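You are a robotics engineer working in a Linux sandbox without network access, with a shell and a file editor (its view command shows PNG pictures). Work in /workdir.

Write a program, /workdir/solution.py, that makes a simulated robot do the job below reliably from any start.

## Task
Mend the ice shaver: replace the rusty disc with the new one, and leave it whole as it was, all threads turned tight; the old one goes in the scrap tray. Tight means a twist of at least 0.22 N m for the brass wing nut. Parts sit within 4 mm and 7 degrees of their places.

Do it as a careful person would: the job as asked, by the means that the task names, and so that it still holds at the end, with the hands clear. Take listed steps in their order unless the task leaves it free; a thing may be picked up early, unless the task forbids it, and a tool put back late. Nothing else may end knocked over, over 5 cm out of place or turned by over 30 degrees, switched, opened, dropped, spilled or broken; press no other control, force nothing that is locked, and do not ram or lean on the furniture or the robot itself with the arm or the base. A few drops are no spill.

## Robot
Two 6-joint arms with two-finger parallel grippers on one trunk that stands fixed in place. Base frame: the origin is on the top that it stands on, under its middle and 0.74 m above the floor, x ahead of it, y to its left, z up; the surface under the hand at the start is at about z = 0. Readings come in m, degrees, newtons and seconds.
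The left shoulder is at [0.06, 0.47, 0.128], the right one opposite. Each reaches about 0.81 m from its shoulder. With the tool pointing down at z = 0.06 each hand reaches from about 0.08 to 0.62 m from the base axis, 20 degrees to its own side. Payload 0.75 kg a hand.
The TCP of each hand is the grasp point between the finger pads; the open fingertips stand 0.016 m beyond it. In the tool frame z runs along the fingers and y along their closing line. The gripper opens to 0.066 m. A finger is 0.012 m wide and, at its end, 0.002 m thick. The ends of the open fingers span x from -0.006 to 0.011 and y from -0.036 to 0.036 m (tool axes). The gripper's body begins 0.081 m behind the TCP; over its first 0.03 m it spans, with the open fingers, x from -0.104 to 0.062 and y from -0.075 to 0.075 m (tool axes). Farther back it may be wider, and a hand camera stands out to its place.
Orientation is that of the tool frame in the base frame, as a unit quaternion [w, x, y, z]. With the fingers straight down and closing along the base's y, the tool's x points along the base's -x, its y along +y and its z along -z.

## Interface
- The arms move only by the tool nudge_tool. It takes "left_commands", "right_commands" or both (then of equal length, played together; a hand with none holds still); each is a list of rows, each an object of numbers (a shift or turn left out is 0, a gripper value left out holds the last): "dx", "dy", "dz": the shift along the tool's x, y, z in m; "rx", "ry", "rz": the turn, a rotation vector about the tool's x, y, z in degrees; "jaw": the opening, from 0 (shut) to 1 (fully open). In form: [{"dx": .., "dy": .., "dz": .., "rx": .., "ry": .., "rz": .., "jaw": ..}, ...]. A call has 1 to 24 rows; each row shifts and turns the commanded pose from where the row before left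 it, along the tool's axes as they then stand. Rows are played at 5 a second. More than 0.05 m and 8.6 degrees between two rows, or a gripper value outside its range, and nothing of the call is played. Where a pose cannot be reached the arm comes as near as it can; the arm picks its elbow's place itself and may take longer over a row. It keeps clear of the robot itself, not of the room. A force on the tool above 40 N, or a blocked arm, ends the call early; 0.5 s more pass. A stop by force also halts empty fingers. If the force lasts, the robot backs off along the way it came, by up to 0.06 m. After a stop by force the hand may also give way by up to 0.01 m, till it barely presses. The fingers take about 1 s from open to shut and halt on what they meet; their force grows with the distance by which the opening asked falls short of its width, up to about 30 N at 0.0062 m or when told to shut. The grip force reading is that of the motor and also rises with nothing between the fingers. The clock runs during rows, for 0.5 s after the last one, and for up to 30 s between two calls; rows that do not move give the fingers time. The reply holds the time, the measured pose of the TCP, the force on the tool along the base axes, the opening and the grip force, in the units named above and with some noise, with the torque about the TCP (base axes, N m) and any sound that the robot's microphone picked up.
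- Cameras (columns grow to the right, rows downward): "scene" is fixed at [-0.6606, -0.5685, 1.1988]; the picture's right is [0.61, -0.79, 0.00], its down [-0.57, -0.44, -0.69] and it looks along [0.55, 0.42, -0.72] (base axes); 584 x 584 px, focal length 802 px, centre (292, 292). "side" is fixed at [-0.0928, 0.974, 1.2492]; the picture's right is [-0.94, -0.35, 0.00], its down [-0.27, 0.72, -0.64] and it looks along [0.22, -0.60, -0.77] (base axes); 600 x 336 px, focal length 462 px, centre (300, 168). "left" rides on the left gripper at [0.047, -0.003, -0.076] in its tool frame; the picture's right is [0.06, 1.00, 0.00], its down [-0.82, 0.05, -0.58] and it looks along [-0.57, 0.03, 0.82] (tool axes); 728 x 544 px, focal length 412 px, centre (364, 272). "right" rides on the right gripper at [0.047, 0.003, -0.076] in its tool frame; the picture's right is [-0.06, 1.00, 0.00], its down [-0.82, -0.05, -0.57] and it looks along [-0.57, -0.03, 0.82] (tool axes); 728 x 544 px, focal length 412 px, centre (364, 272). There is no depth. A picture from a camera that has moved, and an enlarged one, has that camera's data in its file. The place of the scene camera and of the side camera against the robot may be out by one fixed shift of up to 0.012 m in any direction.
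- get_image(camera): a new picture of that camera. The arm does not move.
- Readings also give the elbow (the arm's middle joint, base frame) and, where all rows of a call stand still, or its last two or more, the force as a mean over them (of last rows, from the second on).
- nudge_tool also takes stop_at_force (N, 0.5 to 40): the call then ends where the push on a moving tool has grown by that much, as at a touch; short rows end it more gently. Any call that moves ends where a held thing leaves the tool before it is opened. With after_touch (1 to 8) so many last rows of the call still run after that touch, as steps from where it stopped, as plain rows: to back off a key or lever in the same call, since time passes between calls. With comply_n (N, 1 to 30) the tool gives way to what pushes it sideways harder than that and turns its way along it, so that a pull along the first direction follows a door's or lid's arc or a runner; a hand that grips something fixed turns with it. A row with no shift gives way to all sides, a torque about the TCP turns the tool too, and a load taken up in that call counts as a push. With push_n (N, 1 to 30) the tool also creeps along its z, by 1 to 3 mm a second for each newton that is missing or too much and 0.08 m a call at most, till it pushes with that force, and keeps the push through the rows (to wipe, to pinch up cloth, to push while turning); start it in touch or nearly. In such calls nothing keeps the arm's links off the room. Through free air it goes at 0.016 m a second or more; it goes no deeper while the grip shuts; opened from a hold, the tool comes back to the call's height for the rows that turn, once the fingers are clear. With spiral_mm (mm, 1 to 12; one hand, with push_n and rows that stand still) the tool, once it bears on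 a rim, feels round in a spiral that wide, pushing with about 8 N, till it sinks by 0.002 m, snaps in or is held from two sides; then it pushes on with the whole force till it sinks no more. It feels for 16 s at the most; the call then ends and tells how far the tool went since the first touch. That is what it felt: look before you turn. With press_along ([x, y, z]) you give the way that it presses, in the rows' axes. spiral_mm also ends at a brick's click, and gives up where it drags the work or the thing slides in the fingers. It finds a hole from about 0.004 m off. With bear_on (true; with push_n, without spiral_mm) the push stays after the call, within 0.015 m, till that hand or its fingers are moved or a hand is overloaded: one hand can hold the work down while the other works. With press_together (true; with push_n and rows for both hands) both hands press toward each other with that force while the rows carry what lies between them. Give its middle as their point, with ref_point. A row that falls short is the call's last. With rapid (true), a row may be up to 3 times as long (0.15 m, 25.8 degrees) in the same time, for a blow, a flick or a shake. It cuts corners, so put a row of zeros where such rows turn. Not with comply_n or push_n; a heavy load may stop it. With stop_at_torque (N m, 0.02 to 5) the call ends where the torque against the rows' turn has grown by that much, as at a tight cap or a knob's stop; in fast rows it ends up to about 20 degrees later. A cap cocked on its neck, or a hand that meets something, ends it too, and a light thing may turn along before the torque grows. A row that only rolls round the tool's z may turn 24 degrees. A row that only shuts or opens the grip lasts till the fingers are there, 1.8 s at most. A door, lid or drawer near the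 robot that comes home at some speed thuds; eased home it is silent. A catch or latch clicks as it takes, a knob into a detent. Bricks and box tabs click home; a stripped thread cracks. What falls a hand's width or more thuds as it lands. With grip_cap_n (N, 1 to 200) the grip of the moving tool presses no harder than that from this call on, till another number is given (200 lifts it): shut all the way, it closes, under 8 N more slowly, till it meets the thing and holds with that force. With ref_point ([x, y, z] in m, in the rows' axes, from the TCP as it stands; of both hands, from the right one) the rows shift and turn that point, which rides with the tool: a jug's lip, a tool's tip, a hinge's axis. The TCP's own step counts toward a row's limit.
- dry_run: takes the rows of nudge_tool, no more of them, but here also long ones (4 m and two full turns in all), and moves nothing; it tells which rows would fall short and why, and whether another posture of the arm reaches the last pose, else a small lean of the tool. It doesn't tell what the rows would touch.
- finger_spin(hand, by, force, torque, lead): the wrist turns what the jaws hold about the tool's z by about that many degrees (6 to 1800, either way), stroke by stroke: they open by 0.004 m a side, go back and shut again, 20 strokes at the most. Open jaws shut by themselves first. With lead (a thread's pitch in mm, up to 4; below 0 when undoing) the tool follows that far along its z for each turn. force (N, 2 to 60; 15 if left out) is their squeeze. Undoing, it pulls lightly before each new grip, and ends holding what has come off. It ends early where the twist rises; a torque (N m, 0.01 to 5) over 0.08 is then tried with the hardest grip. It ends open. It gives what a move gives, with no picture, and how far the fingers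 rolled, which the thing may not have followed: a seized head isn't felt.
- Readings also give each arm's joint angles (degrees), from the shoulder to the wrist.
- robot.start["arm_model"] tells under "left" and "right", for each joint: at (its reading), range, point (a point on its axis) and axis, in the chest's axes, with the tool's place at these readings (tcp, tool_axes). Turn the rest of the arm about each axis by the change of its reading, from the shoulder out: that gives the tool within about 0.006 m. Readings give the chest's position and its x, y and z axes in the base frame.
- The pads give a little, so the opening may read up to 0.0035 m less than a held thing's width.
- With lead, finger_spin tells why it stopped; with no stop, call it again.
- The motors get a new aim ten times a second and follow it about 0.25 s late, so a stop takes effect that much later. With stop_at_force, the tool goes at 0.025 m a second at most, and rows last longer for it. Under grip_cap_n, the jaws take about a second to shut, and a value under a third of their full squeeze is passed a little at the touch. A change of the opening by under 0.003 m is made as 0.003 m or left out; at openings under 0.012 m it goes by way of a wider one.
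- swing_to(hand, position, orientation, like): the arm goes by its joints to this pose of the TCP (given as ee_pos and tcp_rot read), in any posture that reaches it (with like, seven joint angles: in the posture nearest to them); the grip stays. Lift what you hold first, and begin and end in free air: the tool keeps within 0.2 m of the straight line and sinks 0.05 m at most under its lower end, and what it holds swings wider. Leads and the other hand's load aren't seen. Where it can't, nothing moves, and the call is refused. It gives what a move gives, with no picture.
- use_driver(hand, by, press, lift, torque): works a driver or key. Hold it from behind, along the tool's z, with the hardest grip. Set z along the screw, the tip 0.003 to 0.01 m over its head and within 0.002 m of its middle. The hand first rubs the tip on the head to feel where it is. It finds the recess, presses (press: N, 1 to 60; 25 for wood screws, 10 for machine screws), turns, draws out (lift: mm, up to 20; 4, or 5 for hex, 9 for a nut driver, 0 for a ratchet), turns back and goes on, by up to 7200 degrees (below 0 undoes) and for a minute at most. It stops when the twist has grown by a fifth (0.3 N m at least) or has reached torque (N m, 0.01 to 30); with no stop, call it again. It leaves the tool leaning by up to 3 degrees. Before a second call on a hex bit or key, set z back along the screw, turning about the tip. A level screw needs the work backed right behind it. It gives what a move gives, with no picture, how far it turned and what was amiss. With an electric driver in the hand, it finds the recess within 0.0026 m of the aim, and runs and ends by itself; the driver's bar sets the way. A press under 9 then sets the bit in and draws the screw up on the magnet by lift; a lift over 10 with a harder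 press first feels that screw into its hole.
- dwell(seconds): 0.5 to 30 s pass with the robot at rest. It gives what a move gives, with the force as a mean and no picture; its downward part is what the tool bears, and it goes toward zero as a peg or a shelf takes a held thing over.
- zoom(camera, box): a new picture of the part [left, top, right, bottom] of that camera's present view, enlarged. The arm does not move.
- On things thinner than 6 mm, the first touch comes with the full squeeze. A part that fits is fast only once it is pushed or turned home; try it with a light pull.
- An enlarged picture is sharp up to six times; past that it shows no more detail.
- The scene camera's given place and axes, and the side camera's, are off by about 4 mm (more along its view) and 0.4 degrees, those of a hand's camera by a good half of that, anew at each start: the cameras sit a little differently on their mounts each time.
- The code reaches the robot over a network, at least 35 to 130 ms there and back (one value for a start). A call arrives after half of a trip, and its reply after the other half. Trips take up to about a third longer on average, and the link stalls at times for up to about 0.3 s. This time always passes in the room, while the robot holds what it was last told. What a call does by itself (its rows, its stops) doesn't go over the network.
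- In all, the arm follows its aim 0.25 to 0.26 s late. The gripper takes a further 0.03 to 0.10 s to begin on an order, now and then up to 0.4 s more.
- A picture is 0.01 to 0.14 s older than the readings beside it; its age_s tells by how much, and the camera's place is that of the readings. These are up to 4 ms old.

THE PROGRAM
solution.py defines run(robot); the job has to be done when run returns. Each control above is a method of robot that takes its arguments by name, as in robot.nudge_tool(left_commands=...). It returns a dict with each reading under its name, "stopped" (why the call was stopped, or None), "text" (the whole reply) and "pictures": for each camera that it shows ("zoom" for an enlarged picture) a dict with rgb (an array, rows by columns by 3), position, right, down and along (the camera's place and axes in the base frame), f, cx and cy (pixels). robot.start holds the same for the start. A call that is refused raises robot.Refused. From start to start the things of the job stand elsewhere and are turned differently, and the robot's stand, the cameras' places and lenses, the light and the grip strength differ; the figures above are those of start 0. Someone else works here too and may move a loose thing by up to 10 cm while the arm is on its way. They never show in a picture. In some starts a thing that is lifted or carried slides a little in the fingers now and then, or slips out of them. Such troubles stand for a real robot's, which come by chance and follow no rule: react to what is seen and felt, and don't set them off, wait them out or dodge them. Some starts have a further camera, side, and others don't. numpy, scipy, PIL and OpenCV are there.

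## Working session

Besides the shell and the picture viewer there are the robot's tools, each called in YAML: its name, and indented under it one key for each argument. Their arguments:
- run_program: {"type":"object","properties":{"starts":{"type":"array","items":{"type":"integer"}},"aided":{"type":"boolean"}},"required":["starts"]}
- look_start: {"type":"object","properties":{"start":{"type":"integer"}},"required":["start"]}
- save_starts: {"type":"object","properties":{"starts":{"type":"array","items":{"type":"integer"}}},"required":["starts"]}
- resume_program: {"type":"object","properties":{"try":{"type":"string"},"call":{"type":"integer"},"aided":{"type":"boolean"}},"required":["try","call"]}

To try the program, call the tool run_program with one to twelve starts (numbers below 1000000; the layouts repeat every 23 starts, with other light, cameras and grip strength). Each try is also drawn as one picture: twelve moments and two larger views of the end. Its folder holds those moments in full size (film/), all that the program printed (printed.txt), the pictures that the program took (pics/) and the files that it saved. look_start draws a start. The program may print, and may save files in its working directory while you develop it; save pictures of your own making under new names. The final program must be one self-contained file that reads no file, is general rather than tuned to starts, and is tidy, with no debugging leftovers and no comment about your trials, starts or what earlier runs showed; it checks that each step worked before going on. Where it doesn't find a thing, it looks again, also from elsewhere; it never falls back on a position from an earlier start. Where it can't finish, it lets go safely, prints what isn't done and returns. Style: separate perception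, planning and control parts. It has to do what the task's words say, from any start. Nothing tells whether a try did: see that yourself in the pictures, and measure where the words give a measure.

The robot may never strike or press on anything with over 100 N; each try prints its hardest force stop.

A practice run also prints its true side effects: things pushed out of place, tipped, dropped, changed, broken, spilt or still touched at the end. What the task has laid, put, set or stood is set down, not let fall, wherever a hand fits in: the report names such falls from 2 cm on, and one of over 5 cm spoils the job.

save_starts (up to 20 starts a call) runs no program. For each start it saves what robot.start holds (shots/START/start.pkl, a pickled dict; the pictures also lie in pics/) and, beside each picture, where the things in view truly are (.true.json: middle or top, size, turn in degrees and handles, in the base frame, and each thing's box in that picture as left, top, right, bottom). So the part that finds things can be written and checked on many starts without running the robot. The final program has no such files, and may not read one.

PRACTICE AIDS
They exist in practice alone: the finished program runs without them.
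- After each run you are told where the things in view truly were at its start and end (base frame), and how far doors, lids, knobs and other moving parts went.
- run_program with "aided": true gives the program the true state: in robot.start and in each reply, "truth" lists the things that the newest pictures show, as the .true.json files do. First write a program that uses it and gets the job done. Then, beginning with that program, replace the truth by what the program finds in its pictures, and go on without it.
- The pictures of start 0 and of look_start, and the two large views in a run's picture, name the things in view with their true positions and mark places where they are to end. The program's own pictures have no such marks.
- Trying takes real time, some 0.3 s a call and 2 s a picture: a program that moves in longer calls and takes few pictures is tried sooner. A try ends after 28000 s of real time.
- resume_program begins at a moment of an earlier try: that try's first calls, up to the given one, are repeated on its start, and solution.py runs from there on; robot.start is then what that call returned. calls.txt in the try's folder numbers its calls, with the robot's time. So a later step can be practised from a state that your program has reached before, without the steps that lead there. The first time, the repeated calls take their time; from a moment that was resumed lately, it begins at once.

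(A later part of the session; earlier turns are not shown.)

```bash
cd /workdir && cat src/60_arm.py
```

```text
# =============================================================================
# Control
# =============================================================================

ROW = ("dx", "dy", "dz", "rx", "ry", "rz")


class Stopped(Failure):
    """The robot ended a move early."""


class Link:
    """Passes calls on to the robot, and each new reading to both arms."""

    def __init__(self, robot):
        self.robot, self.start = robot, robot.start
        self.arms = [Arm(self, side) for side in ("left", "right")]

    def nudge(self, side, rows, **options):
        """Play rows; returns the failure that ended them early, or None."""
        try:
            reply = self.robot.nudge_tool(**{f"{side}_commands": rows}, **options)
        except self.robot.Refused as refusal:
            raise Failure(f"a move was refused: {refusal}") from refusal
        for arm in self.arms:
            arm.read(reply)
        if reply["stopped"]:
            return Stopped(reply["stopped"])
        return NoWay(f"the {side} hand fell short") if "out of reach" in reply["text"] else None

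    def picture(self, camera, box=None):
        if box is None:
            return self.robot.get_image(camera=camera)["pictures"][camera]
        return self.robot.zoom(camera=camera, box=[float(value) for value in box])["pictures"]["zoom"]


class Arm:
    """Moves one hand to true poses, making up for the joints' sag and friction.

    A joint stays put until its command leaves a dead band.  The arm keeps track of
    the middle and the half width of each band, and commands to its edge to move.
    """

    TOUCH = 14  # N; more than the joints' friction accounts for

    def __init__(self, link, side):
        self.link, self.side = link, side
        self.chain = Chain(link.start["arm_model"][side], np.array(link.start["chest position"]))
        self.read(link.start)
        self.aim = self.joints
        mount = inverse(self.chain.tool(self.joints)) @ Picture(link.start["pictures"][side]).camera
        self.calibration = Calibration(self.chain, mount)
        self.anchor = np.eye(4)  # what the last sighting adds to the calibration, near where it was made
        self.middle, self.trend = np.zeros(6), np.zeros(6)
        self.band = np.array([0.16, 0.55, 0.36, 0.13, 0.2, 0.15])
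        self.load, self.shut = None, False

    def read(self, reply):
        """Take in a reply; the pose that it gives sharpens its rounded joint angles."""
        w, x, y, z = reply[f"{self.side}_tcp_rot"]
        reading = pose(reply[f"{self.side}_ee_pos"], Rotation.from_quat([x, y, z, w]).as_matrix())
        joints = np.array(reply[f"{self.side}_joint angles"])[Chain.JOINTS]
        tool, points, axes = self.chain.links(joints)
        matrix = WEIGHTS[:, None] * twists(points, axes, position(tool))
        miss = WEIGHTS * difference(reading, tool)
        self.joints = joints + np.linalg.solve(matrix.T @ matrix + np.eye(6), matrix.T @ miss)
        self.width = reply[f"{self.side}_grip_width"]
        self.support = reply[f"{self.side}_force"][2]
        self.twist = -reading[:3, 2] @ reply[f"{self.side}_wrist_torque"]

    def links(self, joints):
        tool, points, axes = self.calibration.links(joints)
        return self.anchor @ tool, apply(self.anchor, points), axes @ self.anchor[:3, :3].T

    @property
    def tool(self):
        return self.anchor @ self.calibration.tool(self.joints)

    @property
    def foot(self):
        return apply(self.calibration.stand, self.chain.points[0] * [1, 1, 0])

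    @property
    def carried(self):
        """The pose of the held part."""
        return self.tool @ self.load.pose

    @property
    def empty(self):
        """Whether the jaws have shut on nothing."""
        return self.width < 0.8 * MM

    def take(self, name, frame):
        """Note where a held part is; the fingers square the spindle's flats better than a picture shows them."""
        if name == SPINDLE:
            frame = frame @ pose(yaw=wrap(heading_of(self.tool) - yaw_of(frame), 90))
        self.load = Load(name, inverse(self.tool) @ frame)

    def bodies(self):
        tool, points, _ = self.links(self.joints)
        limbs = draw_limbs([points[1], points[2], points[4], apply(tool, [0, 0, -0.14])])
        bodies = hand_bodies(tool, self.width, self.load, self.side)
        return {**bodies, (self.side, "limbs"): Body(limbs, pose()),
                (self.side, "pedestal"): Body(PEDESTAL, pose(self.foot, self.calibration.stand[:3, :3]))}

    def sighted(self, camera, spread):
        """Take in where the hand's camera was found to be."""
        self.calibration.learn(self.joints, camera, spread)
        self.anchor = camera @ inverse(self.calibration.camera(self.joints))

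    def picture(self, around=None, radius=None):
        """A picture of the hand's camera, enlarged on a ball round a point if one is given."""
        whole = Picture(self.link.start["pictures"][self.side], self.tool @ self.calibration.mount)
        if around is None:
            return Picture(self.link.picture(self.side), whole.camera)
        half = np.clip(whole.focal * radius / norm(around - whole.eye) / whole.size[1], 0.09, 0.5) * whole.size
        middle = np.clip(whole.project(around), half, whole.size - half)
        return Picture(self.link.picture(self.side, np.r_[middle - half, middle + half]), whole.camera)

    def joints_for(self, goal, near):
        return solve_joints(self.links, goal, near, self.chain.limits)

    def posture_for(self, goal):
        """The joint angles for a pose anywhere, with the elbow up and the wrist's roll inside its range."""
        x, y, _ = (position(goal) - self.foot) @ self.calibration.stand[:3, :3]
        waist = -np.degrees(np.arctan2(y, x))
        joints = np.array([waist, 0, 90, 0, 90, heading_of(inverse(self.calibration.stand) @ goal) + waist])
        joints = solve_joints(self.links, goal, joints, self.chain.limits + np.outer([-1, 1], [0, 0, 0, 0, 0, 360]))
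        return self.joints_for(goal, np.r_[joints[:5], wrap(joints[5])])

    def path_between(self, start, end, step=0.03):
        """Joint angles that move the tool along a straight line."""
        first, last = (position(self.links(joints)[0]) for joints in (start, end))
        count = int(max(norm(last - first) / step, np.abs(end - start).max() / 6.5)) + 1
        line = zip(np.linspace(first, last, count + 1)[1:-1], np.linspace(start, end, count + 1)[1:-1])
        return np.array([self.joints_for(pose(spot, self.links(joints)[0][:3, :3]), joints) for spot, joints in line] + [end])

    def send(self, rows, aims, **options):
        """Play rows that lead to the given commands of the joints."""
        for first in range(0, len(rows), 24):
            failure = self.link.nudge(self.side, rows[first:first + 24], **options)
            if failure:
                self.aim, self.middle = self.joints, np.zeros(6)
                raise failure
            self.aim = aims[:first + 24][-1]

    def play(self, aims, jaw=None):
        """Command a series of joint angles, in rows that the robot accepts, and then perhaps the jaws."""
        series = [self.aim]
        for aim in aims:
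            step = difference(self.chain.tool(aim), self.chain.tool(series[-1]))
            count = int(max(norm(step[:3]) / 0.04, norm(step[3:]) / 7.5)) + 1
            series += list(np.linspace(series[-1], aim, count + 1)[1:])
        poses = [self.chain.tool(joints) for joints in series]
        steps = [inverse(before) @ after for before, after in zip(poses, poses[1:])]
        rows = [dict(zip(ROW, [*position(step).tolist(), *turn_vector(step[:3, :3]).tolist()])) for step in steps]
        self.send(rows + ([] if jaw is None else [{"jaw": jaw}]), series[1:])

    def follow(self, path, free=True):
        """Go along a path of joint angles; in free air, learn from where the joints come to rest."""
        before = self.joints
        steps = np.diff(np.vstack([before, path]), axis=0)
        trends = np.sign(steps) * (np.abs(steps) * len(path) > 0.05)
        aims = list(path + self.middle + trends * self.band)
        if len(path) > 1:
            aims.insert(0, before + self.middle + trends[0] * self.band)
        self.play(aims)
        trend = trends[-1]
        if free:
            lag = np.clip(path[-1] - self.joints, -2, 2) * (trend != 0)
            if np.abs(path[-1] - before).max() > 3:
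                self.middle = self.middle + 0.85 * lag
            else:
                turned_back = trend * self.trend < 0
                self.band = np.clip(self.band + 0.2 * turned_back * trend * lag, 0.05, 1.2)
                self.middle = self.middle + np.where(turned_back, 0.35, 0.6) * lag
        self.trend = np.where(trend != 0, trend, self.trend)

    def move(self, goal, step=0.03, free=True):
        """Go straight to a pose nearby."""
        self.follow(self.path_between(self.joints, self.joints_for(goal, self.joints), step), free)

    def settle(self, goal, across=0.6 * MM, along=1.0 * MM):
        """Correct the pose until it is within the given distances across and along the vertical."""
        for _ in range(10):
            miss = difference(goal, self.tool)
            if norm(miss[:2]) < across and abs(miss[2]) < along and norm(miss[3:]) < 0.7:
                return
            lean = miss[3:] * min(1, 0.25 / (norm(miss[3:]) + 1e-9))
            self.move(motion(np.r_[0, 0, 0, -lean], position(goal)) @ goal, step=0.01)
            if self.support > self.TOUCH and miss[2] < 0:
                raise Failure("the hand has come down on something")
        if norm(difference(goal, self.tool)[:3]) > 3 * MM:
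            raise Failure("the hand does not come to rest where it should")

    def feel_to(self, goal, step):
        """Go straight up or down to a pose in short steps; False where something is in the way."""
        rise = height_of(goal) - height_of(self.tool)
        count, stall = int(abs(rise) / step) + 1, 0.0
        for left in np.linspace(rise, 0, count + 1)[1:]:
            before = height_of(self.tool)
            self.move(raised(goal, -left), free=False)
            shortfall = 1 - (height_of(self.tool) - before) * count / rise
            stall = stall + shortfall * abs(rise) / count if shortfall > 0.4 else 0.0
            push = self.support if rise < 0 else -self.support - 8
            if push > self.TOUCH or stall > (3 * MM if push > 6.5 else 8 * MM):
                return False
        return True

    def roll(self, angle, **options):
        """Turn the hand about its fingers, anticlockwise as seen from above."""
        count = int(abs(angle) / 22.6) + 1
        aims = np.linspace(self.aim, self.aim + [0, 0, 0, 0, 0, angle], count + 1)[1:]
        self.send([{"rz": float(-angle / count)}] * count, aims, **options)
        self.trend[5] = np.sign(angle)

    def relax(self):
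        """Stop pushing: command the middle of each dead band."""
        self.play([self.joints + self.middle])

    def jaws(self, width):
        """Stop pushing, and open or shut the fingers."""
        self.shut = width == 0
        self.play([self.joints + self.middle], jaw=float(np.clip(width / OPENING, 0, 1)))

    def steady_twist(self):
        """The torque against a clockwise turn, as the mean of a few readings."""
        readings = [self.twist]
        for _ in range(3):
            self.send([{}], [self.aim])
            readings.append(self.twist)
        return float(np.mean(readings))
```

```bash
cd /workdir && cat src/70_worker.py
```

```text
class Worker:
    """The handling of parts: each skill looks before it acts, and checks what it did."""

    MARGIN = 5.5 * MM  # a part is lined up this far above what it has to meet
    FEELERS = np.array([(0, 0, 0), (0, 0, 0), (0, 1, 0), (0, -1, 0), (1, 0, 0), (-1, 0, 0)]) * 0.8 * MM

    def __init__(self, bench, eyes, planner):
        self.bench, self.eyes, self.planner = bench, eyes, planner

    def travel(self, arm, goal):
        if norm((goal - arm.tool)[:2, 3]) > 0.1:
            arm.anchor = np.eye(4)
        for stop in self.planner.stops(arm, goal):
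            for leg in self.planner.route(arm, stop):
                arm.follow(leg)
        if arm.load and arm.empty:
            raise Failure(f"the {arm.load.name} has slipped out")

    def visits(self, arm, goals):
        """Pause at each of the poses to which there is a clear way."""
        for goal in goals:
            try:
                self.travel(arm, goal)
            except NoWay:
                continue
            yield

    def tour(self, arm, posts=None):
        """Pause where the hand is, and then at the given poses or else the lookouts."""
        yield
        yield from self.visits(arm, posts or self.planner.lookouts(arm))

    def leads(self, arm, name):
        """Pause each time the bench has a likely place for a thing; keep the first if none proves right."""
        known = [self.bench.pose(name)] if name in self.bench.bodies else []
        tried = []
        if known:
            yield
        areas = [(position(frame), 0.15) for frame in known] + [(arm.foot / 2, 0.65)]
        for stop, _ in enumerate(self.tour(arm, self.planner.search_posts(arm))):
            pictures = [arm.picture()] + ([] if stop % 4 else self.eyes.other_views(arm))
            for (centre, reach), picture in product(areas, pictures):
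                frame = self.eyes.spot(picture, name, centre, reach)
                if frame is None or not self.bench.table()[cells(position(frame))]:
                    continue
                if all(norm(position(frame) - place) > 0.02 for place in tried):
                    tried.append(position(frame))
                    self.bench.put(name, frame)
                    self.bench.unsure.add(name)
                    yield
                    self.bench.bodies.pop(name)
                    for frame in known:
                        self.bench.put(name, frame)

    def find(self, arm, name, views, good=lambda: True):
        """Measure a thing on the table from one of the poses that views() gives; search if it is not there."""
        for _ in self.leads(arm, name):
            for _ in islice(self.visits(arm, views()), 3):
                if self.eyes.locate(arm, name) and good():
                    return
            if name not in self.bench.unsure:
                raise NoWay(f"the {arm.side} hand cannot get at the {name}")
        raise NoWay(f"the {arm.side} hand does not find the {name}")

    def look(self, arm, name):
        """Measure a part that is at rest; one that is not seen in the shaver counts as lost."""
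        if self.bench.in_shaver(name):
            try:
                self.eyes.measure(arm, name)
            except Failure:
                del self.bench.bodies[name]
                raise
        elif not self.eyes.locate(arm, name):
            raise Failure(f"the {name} is not where it was")

    def hover(self, arm, name):
        """Find a part on the table, and look at it until there is a grip for it."""
        def has_grip():
            with suppress(NoWay):
                return self.planner.grip_for(arm, name)

        self.find(arm, name, partial(self.planner.views_of, arm, name), has_grip)

    def straddle(self, arm, name):
        """Bring the open fingers round a part; returns the grip."""
        if not self.bench.in_shaver(name):
            self.hover(arm, name)
        grip = self.planner.grip_for(arm, name)
        for _ in range(4):
            arm.jaws(grip.width + SLACK)
            self.travel(arm, raised(self.bench.pose(name) @ grip.pose, CLOSE))
            self.look(arm, name)
            grip = self.planner.grip_for(arm, name, grip)
            goal = self.bench.pose(name) @ grip.pose
            miss = difference(raised(goal, CLOSE), arm.tool)
            if norm(miss[:2]) < 0.01 and norm(miss[3:]) < 12:
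                arm.settle(raised(goal, CLOSE - 4 * MM), across=1.2 * MM, along=2 * MM)
                if not arm.feel_to(raised(goal, 2 * MM), 8 * MM):
                    raise Failure(f"the fingers met something at the {name}")
                arm.settle(goal)
                return grip
        raise Failure(f"the {name} does not stay in its place")

    @staticmethod
    def close_on(arm, name, grip):
        arm.jaws(0)
        if arm.empty or abs(arm.width - grip.width) > 4 * MM:
            raise Failure(f"the fingers did not close on the {name} as they should")

    def lift(self, arm, name):
        """Lift the gripped part clear, and see how it lies in the fingers."""
        in_shaver = self.bench.in_shaver(name)
        arm.take(name, self.bench.bodies.pop(name).pose)
        if in_shaver:
            rise = height_of(PARTS[name].home) + PARTS[name].entry + 0.012 - height_of(arm.carried)
            try:
                arm.move(raised(arm.tool, max(rise, 0.012)), step=3 * MM)
            except Stopped:
                if not arm.empty:
                    self.release(arm)
                raise
            self.eyes.measure(arm, name)
        else:
            arm.move(raised(arm.tool, 0.05), step=0.012)
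            if not self.eyes.check_load(arm):
                raise Failure(f"the {name} is not seen in the fingers")

    def pick(self, arm, name):
        """Get a new grip on a part, wherever it is; returns that grip."""
        if arm.load:
            self.park(arm)
        grip = self.straddle(arm, name)
        self.close_on(arm, name, grip)
        self.lift(arm, name)
        return grip

    def fetch(self, arm, name):
        """Get a grip with which a part can be fitted; stand it up or lay it elsewhere first if need be."""
        for _ in range(4):
            grip = self.pick(arm, name)
            if any(grip is proper for proper in PARTS[name].grips):
                return
        raise Failure(f"no proper grip on the {name}")

    def release(self, arm):
        """Let go of a part that has come to rest, and draw the hand up."""
        self.bench.put(arm.load.name, arm.carried)
        arm.load = None
        arm.jaws(arm.width + SLACK)
        arm.move(raised(arm.tool, 0.045), step=0.009)

    def lay_down(self, arm, place, doubt=0.0):
        """Lower the held part, which may hang lower than is thought by doubt, till it touches down; let go."""
        name = arm.load.name

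        def tool(height):
            return raised(place, height) @ inverse(arm.load.pose)

        arm.move(tool(0.012 + doubt), step=0.012)
        arm.settle(tool(0.008 + doubt), across=2 * MM, along=2 * MM)
        touched = not arm.feel_to(tool(-0.016), 2.5 * MM)
        if not touched or height_of(arm.carried) > height_of(place) + 5 * MM + doubt:
            raise Failure(f"the {name} did not touch down where it should")
        self.release(arm)
        if not self.eyes.locate(arm, name):
            self.hover(arm, name)

    def park(self, arm, taker=None):
        """Lay the held part on a free spot of the table, within reach of the hand that will take it next."""
        for _ in self.tour(arm):
            doubt = 0.0 if self.eyes.check_load(arm) else 0.05
            place = self.planner.parking(arm, taker or arm)
            if place is not None:
                self.planner.shunned.append(position(place))
                self.travel(arm, raised(place, 0.05 + doubt) @ inverse(arm.load.pose))
                doubt = 0.0 if self.eyes.check_load(arm) else 0.04
                if self.planner.still_free(arm.load.name, place):
                    self.lay_down(arm, place, doubt)
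                    self.planner.shunned.pop()
                    return
        raise Failure(f"no room on the table for the {arm.load.name}")

    def line_up(self, arm, tool):
        """Bring the held part exactly to the pose of the tool that tool() gives for its grip."""
        name = arm.load.name
        arm.settle(tool())
        self.eyes.measure(arm, name)
        offset, tilt = norm(arm.load.pose[:2, 3]), 180 - tilt_of(arm.load.pose)
        if tilt > 12 or name in NUTS and (offset > 1.8 * MM or tilt > 4):
            raise Failure(f"the {name} lies askew in the fingers")
        arm.settle(tool(), across=0.4 * MM)

    def lower_in(self, arm, seat, top, bottom):
        """Line the held part up at one height over a seat, and ease it down to another."""
        name = arm.load.name

        def tool(height, feeler):
            return shifted(raised(seat, height), feeler) @ inverse(arm.load.pose)

        for feeler in self.FEELERS:
            self.line_up(arm, partial(tool, top, feeler))
            arm.feel_to(tool(bottom or -8 * MM, feeler), 2 * MM)
            arm.relax()
            height = height_of(self.eyes.measure(arm, name)) - height_of(seat)
            if height < bottom + (3 * MM if bottom else 1.5 * MM):
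                return
            arm.move(raised(arm.tool, top - height), step=5 * MM, free=False)
        raise Failure(f"the {name} does not go in")

    def insert(self, arm):
        """Put the held part in its place in the shaver."""
        name = arm.load.name
        part, seat = PARTS[name], self.planner.seat_for(arm)
        self.travel(arm, raised(seat, part.entry + 0.02) @ inverse(arm.load.pose))
        self.eyes.measure(arm, name)
        if part.mate:
            self.lower_in(arm, self.planner.meeting(name, seat), part.entry + self.MARGIN, part.gate)
        self.lower_in(arm, seat, part.gate or part.entry + self.MARGIN, 0)
        self.release(arm)
        self.eyes.measure(arm, name)

    def back_off(self, arm):
        """Stop pushing, take note of a part that has slipped out, and draw the hand up."""
        arm.relax()
        if arm.load:
            name, frame = arm.load.name, arm.carried
            self.bench.unsure.add(name)
            if arm.empty:
                arm.load = None
                if not over_shaver(frame, 0.16):
                    self.bench.put(name, self.bench.resting(name, frame))
        if arm.shut and not arm.load:
            arm.jaws(arm.width + SLACK)
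        if height_of(arm.tool) < (0.25 if over_shaver(arm.tool) else 0.09):
            arm.feel_to(raised(arm.tool, 0.04), 0.01)

    def let_go(self, arm):
        """As a last resort, lower the held part onto whatever is under it."""
        arm.feel_to(raised(arm.tool, -height_of(arm.tool)), 3 * MM)
        self.release(arm)


class NutDriver:
    """Turns the wing nuts, half a turn at a stroke."""

    UNDO, DO_UP = 1, -1
    PLAY = 22  # a nut lags by this much, until its wings bear on the fingers
    SPREAD = 0.053  # the fingers open this far to pass the wings
    PAD = 2.5 * MM  # the middle of the pads lies this far off the axis of the wrist
    SNUG, TIGHT = 0.13, 0.37  # N m; well above the 0.22 asked for, as the reading is rough

    def __init__(self, worker, arm):
        self.worker, self.arm = worker, arm
        self.bench, self.eyes = worker.bench, worker.eyes

    @property
    def heading(self):
        """The hand's heading, without a jump near the strokes."""
        return np.mean(STROKE) + wrap(heading_of(self.arm.tool) - np.mean(STROKE))

    def rise(self, name):
        """How far a nut stands above its seat."""
        return height_of(self.bench.pose(name)) - height_of(PARTS[name].home)

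    @staticmethod
    def on_stud(name, rise, heading):
        """The pose of the tool on a nut."""
        return raised(PARTS[name].home, rise) @ pose(yaw=heading - HEADING) @ PARTS[name].grips[0].pose

    def close_on(self, name):
        self.worker.close_on(self.arm, name, PARTS[name].grips[0])

    def turn(self, name, angle, **options):
        """Turn the gripped nut, and keep track of where that takes it."""
        start = self.heading
        try:
            self.arm.roll(angle, **options)
        finally:
            rise = max(0.0, self.rise(name) + PITCH * (self.heading - start) / 360)
            yaw = self.heading - HEADING - np.sign(angle) * self.PLAY
            self.bench.put(name, raised(PARTS[name].home, rise) @ pose(yaw=yaw))

    def wind_back(self, name, way, look, slack=3, offset=0.0):
        """Open the fingers and bring them to where a stroke begins, with some slack before the wings bear."""
        arm = self.arm

        def start(near):
            return near + wrap(yaw_of(self.bench.pose(name)) + HEADING + way * (self.PLAY - slack) - near, 180)

        arm.jaws(self.SPREAD)
        lowest = height_of(self.on_stud(name, -0.5 * MM, 0))  # at which the fingertips safely pass over the bar
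        if height_of(arm.tool) < lowest:
            arm.move(raised(arm.tool, lowest + 2 * MM - height_of(arm.tool)))
        arm.roll(start(np.mean(STROKE) - 30 * way) - self.heading, stop_at_torque=0.3)
        if look:
            self.eyes.measure(arm, name)
        arm.settle(self.on_stud(name, self.rise(name), start(self.heading)) @ pose((-offset, 0, 0)))

    def yields(self):
        """Whether the gripped nut follows a light pull."""
        arm = self.arm
        arm.relax()
        start = arm.tool
        for pull in np.arange(2, 11, 1.5) * MM:
            arm.move(raised(start, pull), free=False)
            if arm.support < -11:
                return False
            if height_of(arm.tool) > height_of(start) + 2 * MM:
                return True
        return False

    def unscrew(self, name):
        """Take a nut off its stud; it stays in the fingers."""
        self.worker.straddle(self.arm, name)
        for stroke in range(24):
            self.close_on(name)
            self.turn(name, STROKE[1] - self.heading)
            held = inverse(self.arm.tool) @ self.bench.pose(name)
            if self.rise(name) > PARTS[name].entry - 1.5 * MM and self.yields():
                self.bench.put(name, self.arm.tool @ held)
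                return self.worker.lift(self.arm, name)
            self.wind_back(name, self.UNDO, look=stroke % 4 == 0)
        raise Failure(f"the {name} does not come off")

    def start_thread(self):
        """Set the held nut on its stud and turn it until the thread has caught."""
        arm, name = self.arm, self.arm.load.name
        entry = PARTS[name].entry

        def tool(rise, feeler):
            upright = self.on_stud(name, rise, STROKE[1])
            return shifted(upright, position(raised(PARTS[name].home, rise) - upright @ arm.load.pose) + feeler)

        self.worker.travel(arm, tool(entry + 0.02, 0))
        self.eyes.measure(arm, name)
        for feeler in self.worker.FEELERS:
            self.worker.line_up(arm, partial(tool, entry + self.worker.MARGIN, feeler))
            arm.feel_to(tool(entry - 0.01, feeler), 1.5 * MM)
            arm.roll(STROKE[0] - STROKE[1], stop_at_torque=0.2)
            frame = arm.carried
            if not self.yields():
                self.bench.put(name, frame)
                arm.load = None
                return
            arm.move(raised(arm.tool, 6 * MM))
            arm.roll(STROKE[1] - STROKE[0])
        raise Failure(f"the thread of the {name} does not catch")

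    def fast_stroke(self, name):
        """One stroke while the nut runs free; False if it met resistance."""
        self.close_on(name)
        try:
            self.turn(name, STROKE[0] - self.heading, stop_at_torque=0.2)
        except Stopped:
            return False
        return True

    def slow_stroke(self, name, end, wanted):
        """Turn in small steps, to a heading at the most; True once the twist is the wanted one."""
        arm = self.arm
        arm.roll(6)
        arm.roll(-6)
        idle = arm.steady_twist()
        self.close_on(name)
        start = position(arm.tool)
        while self.heading > end and norm(position(arm.tool) - start) < 3 * MM:
            self.turn(name, -4 if arm.twist - idle > 0.08 else -9)
            if arm.twist - idle > wanted and arm.steady_twist() - idle > wanted:
                return True
        return False

    def run_down(self, name):
        """With the fingers round a nut on its stud, turn it until it is snug."""
        free = True
        for stroke in range(24):
            self.wind_back(name, self.DO_UP, look=stroke % 4 == 0 or self.rise(name) < 1.5 * PITCH)
            if free and self.rise(name) > 0.9 * PITCH:
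                free = self.fast_stroke(name)
            elif self.slow_stroke(name, STROKE[0], self.SNUG):
                return
        raise Failure(f"the {name} does not run down")

    def tighten(self, name):
        """Turn a snug nut tight, with its body in the middle of the pads, and let go."""
        arm = self.arm
        for share in (1, 1, 0.9, 0.8, 0.75):
            self.wind_back(name, self.DO_UP, look=True, slack=10, offset=self.PAD)
            if self.slow_stroke(name, self.heading - 55, share * self.TIGHT):
                arm.take(name, self.bench.bodies.pop(name).pose)
                self.worker.release(arm)
                return self.eyes.measure(arm, name)
        raise Failure(f"the {name} does not get tight")
```

```bash
cd /workdir && cat src/80_job.py; cat build.py
```

```text
# =============================================================================
# The job
# =============================================================================

def views(*rows):
    return [pose(row[:3], down(*row[3:])) for row in rows]


# Poses from which each hand sees the shaver: x, y, z, heading and lean.
VIEWS = {"left": views((0.03, 0.13, 0.31, -80, 0), (0.10, 0.06, 0.28, -130, 0), (-0.03, 0.10, 0.29, -40, 0),
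                       (0.12, 0.0, 0.27, -180, 0), (0.03, 0.17, 0.20, -100, 10), (0.0, 0.04, 0.29, -90, 0)),
         "right": views((0.16, -0.25, 0.27, 90, 0), (0.10, -0.18, 0.26, 115, 10), (0.12, -0.24, 0.15, 100, 35),
                        (0.17, -0.15, 0.16, 135, 35))}
WATCH, OVERHEAD = views((0.16, -0.30, 0.25, 118, 30), (0.0, 0.03, 0.29, -90, 0))


class Job:
    """The steps of the job.  Each can be begun again from whatever state a failure has left."""

    TRIES = 7

    def __init__(self, robot):
        self.link, self.bench = Link(robot), Bench()
        self.left, self.right = self.link.arms
        self.eyes, self.planner = Eyes(self.link, self.bench), Planner(self.bench, self.link.arms)
        self.worker = Worker(self.bench, self.eyes, self.planner)
        self.driver = NutDriver(self.worker, self.left)

    def steps(self):
        steps = [("find the shaver", self.find_shaver), ("calibrate the hands", self.calibrate),
                 ("look over the table", self.survey)]
        steps += [(f"take off the {name}", partial(self.take_off, name)) for name in (*reversed(STACK), OLD_DISC)]
        steps += [(f"put the {OLD_DISC} in the {TRAY}", self.scrap)]
        steps += [(f"fit the {name}", partial(self.fasten if name in NUTS else self.put_on, name))
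                  for name in (NEW_DISC, *STACK)]
        return steps + [("check the shaver", self.check)]

    def find_shaver(self):
        for _ in self.worker.tour(self.left):
            pictures = self.eyes.overview()
            if self.eyes.find_shaver(pictures):
                pictures = self.eyes.overview()
                self.eyes.discover(pictures, LEAFLET, np.array([0.3, 0.2, 0]))
                self.eyes.discover(pictures, TRAY, self.right.foot)
                return
        raise Failure("the shaver is not to be found")

    def calibrate(self):
        self.worker.travel(self.right, WATCH)
        for arm in self.left, self.right:
            self.worker.travel(arm, VIEWS[arm.side][0])
            for width in (0.03, OPENING):
                arm.jaws(width)
                self.eyes.sight_fingers(arm)
            self.eyes.sight_shaver(arm)
            for _ in self.worker.visits(arm, VIEWS[arm.side][1:]):
                self.eyes.sight_shaver(arm)
            if len(arm.calibration.sightings) < 3:
                raise Failure(f"the {arm.side} hand does not see the shaver")
            self.worker.travel(arm, WATCH if arm is self.right else VIEWS[arm.side][0])

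    def withdraw(self, arm):
        """Get a hand out of the other's way, leaving what it holds for that one."""
        if arm.load:
            self.worker.park(arm, taker=self.other(arm))
        self.worker.travel(arm, WATCH if arm is self.right else next(self.planner.lookouts(arm)))

    def other(self, arm):
        return self.right if arm is self.left else self.left

    def with_help(self, skill, arm, name):
        """Use a skill on a part; where the hand cannot get at it, have the other lay it nearer for the next try."""
        try:
            skill(arm, name)
        except NoWay:
            if not arm.load and not self.bench.in_shaver(name):
                self.eyes.watcher = None
                self.withdraw(arm)
                self.worker.pick(self.other(arm), name)
            raise

    def get_ready(self, name):
        """Have the right hand's camera watch the shaver, and look there first for a part that is lost."""
        if not self.eyes.watcher:
            self.withdraw(self.right)
            self.right.jaws(OPENING)
            if self.eyes.sight_shaver(self.right):
                self.eyes.watcher = self.right
        if name not in self.eyes.scene():
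            self.left.jaws(OPENING)
            self.worker.travel(self.left, OVERHEAD)
            self.bench.put(name, PARTS[name].home)
            with suppress(Failure):
                self.worker.look(self.left, name)

    def survey(self):
        """Find the new disc, and where the table is free."""
        self.eyes.note_ground(self.eyes.overview())
        for _ in self.worker.tour(self.left):
            picture = self.left.picture()
            for name in LEAFLET, NEW_DISC:
                self.eyes.discover([picture], name, self.left.foot)
            self.eyes.note_ground([picture])
        if NEW_DISC not in self.bench.bodies:
            raise Failure(f"the {NEW_DISC} is not to be found")

    def take_off(self, name):
        self.get_ready(name)
        if name in NUTS and self.bench.in_line(name):
            self.driver.unscrew(name)
        elif self.bench.in_shaver(name):
            self.worker.pick(self.left, name)
        elif not self.left.load:
            self.with_help(self.worker.hover, self.left, name)
        if self.left.load:
            self.worker.park(self.left, taker=self.right if name == OLD_DISC else None)

    def scrap(self):
        arm, worker, bench = self.right, self.worker, self.bench

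        def binned():
            return OLD_DISC in bench.bodies and bench.in_tray(bench.pose(OLD_DISC))

        def over_tray(height):
            places = [raised(bench.resting(TRAY, bench.pose(TRAY)), height) @ pose(yaw=yaw) for yaw in (0, 180)]
            return min(places, key=lambda place: abs(arm.posture_for(place @ inverse(arm.load.pose))[5]))

        self.eyes.watcher = None
        self.withdraw(self.left)
        if not arm.load:
            worker.find(arm, TRAY, lambda: [pose(position(bench.pose(TRAY)) + [0, -0.05, 0.16], down(90))])
            if binned() and self.eyes.locate(arm, OLD_DISC) and binned():
                return
            self.with_help(worker.pick, arm, OLD_DISC)
        worker.find(arm, TRAY, lambda: [over_tray(0.045) @ inverse(arm.load.pose)])
        self.eyes.check_load(arm)
        arm.settle(over_tray(0.035) @ inverse(arm.load.pose), across=2 * MM, along=3 * MM)
        worker.lay_down(arm, over_tray(TRAY_FLOOR))
        if not binned():
            raise Failure(f"the {OLD_DISC} does not lie in the {TRAY}")

    def seated(self, name):
        """Whether a part, as last measured, is at home in the shaver."""
        if not self.bench.in_shaver(name):
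            return False
        part, frame = PARTS[name], self.bench.pose(name)
        miss = difference(frame, part.home)
        askew = name not in NUTS and abs(wrap(yaw_of(frame), min(part.period, 90))) > 6 and name != DRUM
        return norm(miss[:2]) < 3.3 * MM and abs(miss[2]) < 1.5 * MM and tilt_of(frame) < 4 and not askew

    def put_on(self, name):
        self.get_ready(name)
        self.with_help(self.worker.fetch, self.left, name)
        self.worker.insert(self.left)
        if not self.seated(name):
            raise Failure(f"the {name} does not sit right")

    def fasten(self, name):
        self.get_ready(name)
        if self.bench.in_line(name):
            self.worker.straddle(self.left, name)
        else:
            self.with_help(self.worker.fetch, self.left, name)
            self.driver.start_thread()
        self.driver.run_down(name)
        self.driver.tighten(name)
        if not self.seated(name):
            self.driver.unscrew(name)
            raise Failure(f"the {name} jammed before it was down")

    def check(self):
        self.worker.travel(self.left, VIEWS["left"][0])
        self.eyes.measure(self.left, WHEEL)
        amiss = [name for name in (NEW_DISC, *STACK) if not self.seated(name)]
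        if amiss:
            raise Failure(f"out of place: {', '.join(amiss)}")

    def back_off(self):
        """After a failure: stop pushing, take note of a lost part, and draw the working hands up."""
        for arm in self.link.arms:
            if arm is not self.eyes.watcher:
                self.worker.back_off(arm)

    def attempt(self, step, afresh=False):
        for _ in range(self.TRIES):
            try:
                if afresh:
                    self.back_off()
                step()
                return True
            except Failure as failure:
                print(f"    {failure}")
                afresh = True
        return False

    def give_up(self):
        """Lay down whatever the hands hold, and draw them clear."""
        for arm in self.link.arms:
            for way in self.worker.park, self.worker.let_go:
                self.attempt(lambda: arm.load and way(arm), afresh=True)

    def do(self):
        steps = self.steps()
        for index, (title, step) in enumerate(steps):
            print(title)
            if not self.attempt(step):
                self.give_up()
                print("Not done: " + "; ".join(title for title, _ in steps[index:]))
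                return
        print("Done.")


def run(robot):
    Job(robot).do()
"""build.py final | dev [state.pkl [last step]]"""
import sys,glob
code=''.join(open(f).read() for f in sorted(glob.glob('/workdir/src/*.py')))
compile(code,'sol','exec')
open('/workdir/dev/sol.py','w').write(code)
if sys.argv[1]=='final': open('/workdir/solution.py','w').write(code)
else:
    state=sys.argv[2] if len(sys.argv)>2 and sys.argv[2]!='-' else None
    last=(int(sys.argv[3]) if sys.argv[3].isdigit() else sys.argv[3]) if len(sys.argv)>3 else 99
    open('/workdir/solution.py','w').write(f"import sys\nsys.path.insert(0,'/workdir/dev')\nimport harness\ndef run(robot):\n    harness.run(robot,{state!r},{last!r})\n")
print(len(code.splitlines()),'lines')
```

```bash
cd /workdir && awk 'length>120 {print FILENAME":"FNR": "$0}' src/*.py; cat /tmp/ed.py; cat dev/harness.py; cat lg
```

```text
src/15_chain.py:44:             step = np.linalg.solve(matrix.T @ matrix * np.outer(free, free) + 1e-3 * np.eye(6), free * (matrix.T @ miss))
src/20_shapes.py:85:     solids = [lathe(44.6, 9, 13, STEEL), lathe(6, 13, 93, STEEL), block((-3.55, 3.55), (-3.55, 3.55), (93, 108.9), STEEL)]
src/20_shapes.py:114:     root = [(x, y, z) for y in (5.5, 24) for x, z in ((25, -45), (30, -49), (32, -57), (30, -72), (-17, -72), (-17, -45))]
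src/20_shapes.py:121:         solids += [block((s * 72, s * 75), (-70, 70), (0, 22), GREEN), block((-65, 65), (s * 77, s * 80), (0, 22), GREEN)]
src/30_vision.py:371:             coarse, fine = ([pose(yaw=yaw) @ rest for yaw in wrap(np.arange(0, period, by), period)] for by in (22.5, 7.5))
src/40_calib.py:41:         tool, points, axes = self.chain.links(joints + self.values[self.ZEROS] + self.values[self.SAG] * self.levers(joints))
src/45_bench.py:90:         self.bare[shown] = np.where(hidden[rows, columns], self.bare[shown], picture.likeness(WOOD)[rows, columns] > 0.3)
src/45_bench.py:186:         """The pose of a thing that fits the pictures best, and its support; earlier guesses get the benefit of a bias."""
src/50_plan.py:216:         effort += (3 if arm.load.name in NUTS else 1) * np.maximum(0, 0.2 - distance_map(self.bench.table())[cells(spots)])
src/60_arm.py:138:         return np.array([self.joints_for(pose(spot, self.links(joints)[0][:3, :3]), joints) for spot, joints in line] + [end])
def sub(p,a,b,n=1):
    p='/workdir/src/'+p; s=open(p).read(); assert s.count(a)>=1,(p,a); assert n!=1 or s.count(a)==1,(p,a,s.count(a)); open(p,'w').write(s.replace(a,b))
def between(p,a,b,new):
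    """replace from the start of a up to the start of b (or the end of the file)"""
    p='/workdir/src/'+p; s=open(p).read(); assert s.count(a)==1,(p,a,s.count(a)); i=s.index(a); j=s.index(b,i+1) if b else len(s)
    open(p,'w').write(s[:i]+new+s[j:])
import pickle,time,traceback,os,sys,functools
import numpy as np, cv2
import sol
from sol import *
np.set_printoptions(precision=1,suppress=True,linewidth=200,floatmode='fixed',sign=' ')
S6=np.repeat([1000,1],3)
class G: n=0; t=0; truth=[]; origin=None; pics=[]; depth=0; job=None; last=None; fits=[]; live=False; steps=[]
import builtins
def both(*a,**k):
    if G.live:
        with open('log.txt','a') as f: builtins.print(*a,file=f)
    if not G.live or not str(a[0]).startswith(('  [','==')): builtins.print('%d:'%G.n,*a,flush=True)
print=sol.print=both
def log(*a): print('  [%4d %5.0f]'%(G.n,G.t),*a)
class Wrap:
    def __init__(s,robot): s.r=robot; s.start=robot.start; s.Refused=robot.Refused
    def __getattr__(s,name):
        def f(**k):
            G.n+=1; r=getattr(s.r,name)(**k)
            G.t=r.get('time_s',G.t)
            if r.get('truth'): G.truth=r['truth']
            if name in('get_image','zoom'):
                (c,p),=r['pictures'].items(); G.pics.append((G.n,c,{k:v for k,v in p.items() if k!='rgb'}))
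            else: G.last=r
            tx=r.get('text','')
            if r.get('stopped'): log('STOPPED',r['stopped'],'|',tx[:300].replace('\n',' / '))
            elif any(w in tx for w in('sound','thud','click','crack','short','reach')): log('TEXT',[l for l in tx.split('\n') if any(w in l for w in('sound','thud','click','crack','short','reach'))])
            return r
        return f
sol.Link.__getstate__=lambda s:{k:v for k,v in s.__dict__.items() if k not in('robot','start')}
def fmt(P): return '(%.1f %.1f %.1f y%.1f t%.1f)'%(*(P[:3,3]*1000),yaw_of(P),tilt_of(P))
def fmtT(T): return '(%.1f %.1f %.1f h%.1f t%.1f)'%(*(T[:3,3]*1000),heading_of(T),180-tilt_of(T))
TN={WHEEL:'hand wheel',NUTS[0]:'brass wing nut',NUTS[1]:'brass wing nut',LEAFLET:'shaver leaflet'}
def true(name,P):
    ts=[t for t in G.truth if t['name']==TN.get(name,name)]
    if not ts or G.origin is None: return ''
    t=min(ts,key=lambda t:norm(np.array(t['centre'])-G.origin-P[:3,3]))
    c=(np.array(t['centre'])-G.origin)*1000; z=t['foot_top_z'][0]*1000
    me=corners_of([Body(PARTS[name].solids,P)]); mc=apply(P,centre_of(Body(PARTS[name].solids,pose())))*1000
    return 'true(%.0f %.0f %.0f y%.0f t%d) err(%.1f %.1f %.1f y%.0f)'%(c[0],c[1],z,wrap(t['yaw']+90),t['tilt'],*(mc-c),wrap(yaw_of(P)-t['yaw']-90,PARTS[name].period))
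_fit=sol.fit
def fit_(pictures,scene,names,movers,reach=6.0):
    r=_fit(pictures,scene,names,movers,reach); G.fits.append((pictures,dict(scene),names,movers,reach,r)); return r
sol.fit=fit_
def short(n): return n[0][0]+str(n[1]) if isinstance(n,tuple) else n.split()[-1][:5] if n not in NUTS else n[0]+'nut'
def sup(r): return ' '.join('%s %.2f/%d'%(short(n),*s) for n,s in r.items())
def eyes(name):
    f=getattr(sol.Eyes,name)
    @functools.wraps(f)
    def g(s,*a):
        top=G.depth==0; G.depth+=1; n0=G.n; t0=time.process_time()
        if top:
            G.fits=[]; pics=G.pics; G.pics=[]
            blob=pickle.dumps((s,name,a)) if G.live else None
            arm=a[0] if isinstance(a[0],sol.Arm) else None; T0=arm and arm.tool; W0=s.watcher and s.watcher.tool
        r='FAIL'
        try: r=f(s,*a); return r
        finally:
            G.depth-=1
            if top:
                if blob:
                    os.makedirs('snaps',exist_ok=True); G.k=getattr(G,'k',0)+1
                    pickle.dump((blob,G.pics,G.truth,G.origin),open('snaps/%04d_%03d_%s.pkl'%(n0+1,G.k,name),'wb'))
                nm=next((x for x in a if isinstance(x,str)),arm and arm.load and arm.load.name)
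                sc=s.scene(); out=[name,arm.side[0] if arm else '',nm or '',(fmt(r) if name=='spot' else '') if isinstance(r,np.ndarray) else '' if r is None else r]
                if nm in sc: out+=[fmt(sc[nm].pose),true(nm,sc[nm].pose)]
                if arm and arm.load: out+=['grip',fmtT(inverse(arm.load.pose))]
                if name in('measure','sight_shaver'): out+=['dT',difference(arm.tool,T0)*S6]
                if name=='measure' and W0 is not None: out+=['dW',difference(s.watcher.tool,W0)[:3]*1000]
                if name=='sight_fingers': out+=[arm.calibration.mount[:3,3]*1000]
                if name=='find_shaver': out+=[fmt(inverse(s.link.arms[0].calibration.stand))]
                fs=G.fits
                if len(fs)>30: out+=['|',' '.join('%.2f'%overall(x[5].values()).share for x in fs[:5]),'RUMMAGE best %.2f/%d'%max(overall(x[5].values()) for x in fs[5:])]
                elif len(fs)>4: out+=['|',' '.join('%.2f'%overall(x[5].values()).share for x in fs),'/%d'%overall(fs[-1][5].values()).count]
                else: out+=['|',' ; '.join(sup(x[5]) for x in fs)]
                log(*out,'%.1fs'%(time.process_time()-t0))
    setattr(sol.Eyes,name,g)
for n in('find_shaver','sight_fingers','sight_shaver','spot','locate','check_load','measure'): eyes(n)
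def traced(cls,name,say):
    f=getattr(cls,name)
    @functools.wraps(f)
    def g(s,*a,**k):
        n0=G.n; t0=time.process_time(); r='FAIL'; G.steps0=len(G.steps)
        try: r=f(s,*a,**k); return r
        finally:
            m=say(s,a,r,G.n-n0,time.process_time()-t0)
            if m: log(name,m)
    setattr(cls,name,g)
def force(arm): return 'F%s'%np.array(G.last[arm.side+'_force'])
traced(sol.Arm,'settle',lambda s,a,r,n,t:n and '%d %s'%(n,difference(a[0],s.tool)*S6))
traced(sol.Arm,'move',lambda s,a,r,n,t:G.steps.append(np.r_[difference(a[0],s.tool)[:3]*1000,G.last[s.side+'_force'][2]]))
traced(sol.Arm,'feel_to',lambda s,a,r,n,t:'%s %s %s lagz %s Fz %s xy %s'%(r,fmtT(s.tool),force(s),np.array(G.steps[-n:])[:,2],np.array(G.steps[-n:])[:,3],np.array(G.steps[-1][:2])))
traced(sol.Arm,'jaws',lambda s,a,r,n,t:a[0]==0 and '%.1f %s %s'%(s.width*1000,fmtT(s.tool),force(s)))
traced(sol.Arm,'roll',lambda s,a,r,n,t:'%.0f %s tw %.2f lag %.2f w %.1f %s'%(a[0],fmtT(s.tool),s.twist,(s.joints-s.aim)[5],s.width*1000,force(s)))
traced(sol.Arm,'steady_twist',lambda s,a,r,n,t:'%.3f'%r)
traced(sol.Worker,'travel',lambda s,a,r,n,t:'%s %s %d calls miss %s %.1fs'%(a[0].side[0],fmtT(a[1]),n,difference(a[1],a[0].tool)*S6,t))
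traced(sol.Planner,'parking',lambda s,a,r,n,t:'%s %.1fs'%(fmt(r) if isinstance(r,np.ndarray) else r,t))
traced(sol.NutDriver,'yields',lambda s,a,r,n,t:'%s %s %s'%(r,fmtT(s.arm.tool),force(s.arm)))
_send=sol.Arm.send
def send_(s,rows,aims,**k):
    j0=s.joints; a0=s.aim
    try: return _send(s,rows,aims,**k)
    finally:
        with open('trace.txt','a') as f:
            f.write('%d %.2f %s %d '%(G.n,G.t,s.side[0],len(rows))+' '.join('%.3f'%v for v in np.r_[a0,s.aim,j0,s.joints,s.middle,s.band,G.last[s.side+'_force'],G.last[s.side+'_wrist_torque']])+' '+(s.load.name.replace(' ','_') if s.load else '-')+'\n')
sol.Arm.send=send_
def run(robot,state,last):
    G.live=True
    w=Wrap(robot); first=0
    if state:
        job,first,G.n,G.origin,start=pickle.load(open(state,'rb')); job.link.robot=w; job.link.start=start
        for a in job.link.arms: a.read(robot.start); a.__dict__.setdefault('shut',False)
        job.planner.__dict__.setdefault('shunned',[]); job.eyes.__dict__.setdefault('random',np.random.default_rng(0))
        for n,b in job.bench.bodies.items():
            if n in PARTS: job.bench.put(n,b.pose)
    else:
        job=Job(w)
        G.truth=robot.start.get('truth',[])
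        c=[t for t in G.truth if t['name']=='cross bar']
        if c: G.origin=np.array([*np.round(c[0]['centre'][:2],2),0])
    pickle.dump(job.link.start,open('start.pkl','wb'))
    if isinstance(last,str):
        try: exec(open(last).read(),{**globals(),'job':job})
        except Exception: print(traceback.format_exc())
        return
    steps=job.steps(); t0=time.time()
    try:
        for i,(title,step) in enumerate(steps):
            if i<first: continue
            pickle.dump((job,i,G.n,G.origin,job.link.start),open('state_%d.pkl'%i,'wb'))
            print('== %d %s (call %d, %.0f s real)'%(i,title,G.n,time.time()-t0),flush=True)
            if i>last: return
            if not job.attempt(step):
                print('NOT DONE'); job.give_up(); return
        print('DONE (call %d, %.0f s real, cpu %.0f)'%(G.n,time.time()-t0,time.process_time()))
    except Exception: print(traceback.format_exc())
#!/bin/bash
# lg RUN FROM TO [width]
d=$(ls -d /workdir/runs/$1* | head -1); f=$d/log.txt; [ -f $f ] || f=$d/printed.txt
awk -v a=$2 -v b=$3 '{ if (match($0,/^  \[ *[0-9]+/)) n=substr($0,4,RLENGTH-3)+0; if (n>=a && n<=b) print }' $f | cut -c1-${4:-250}
```

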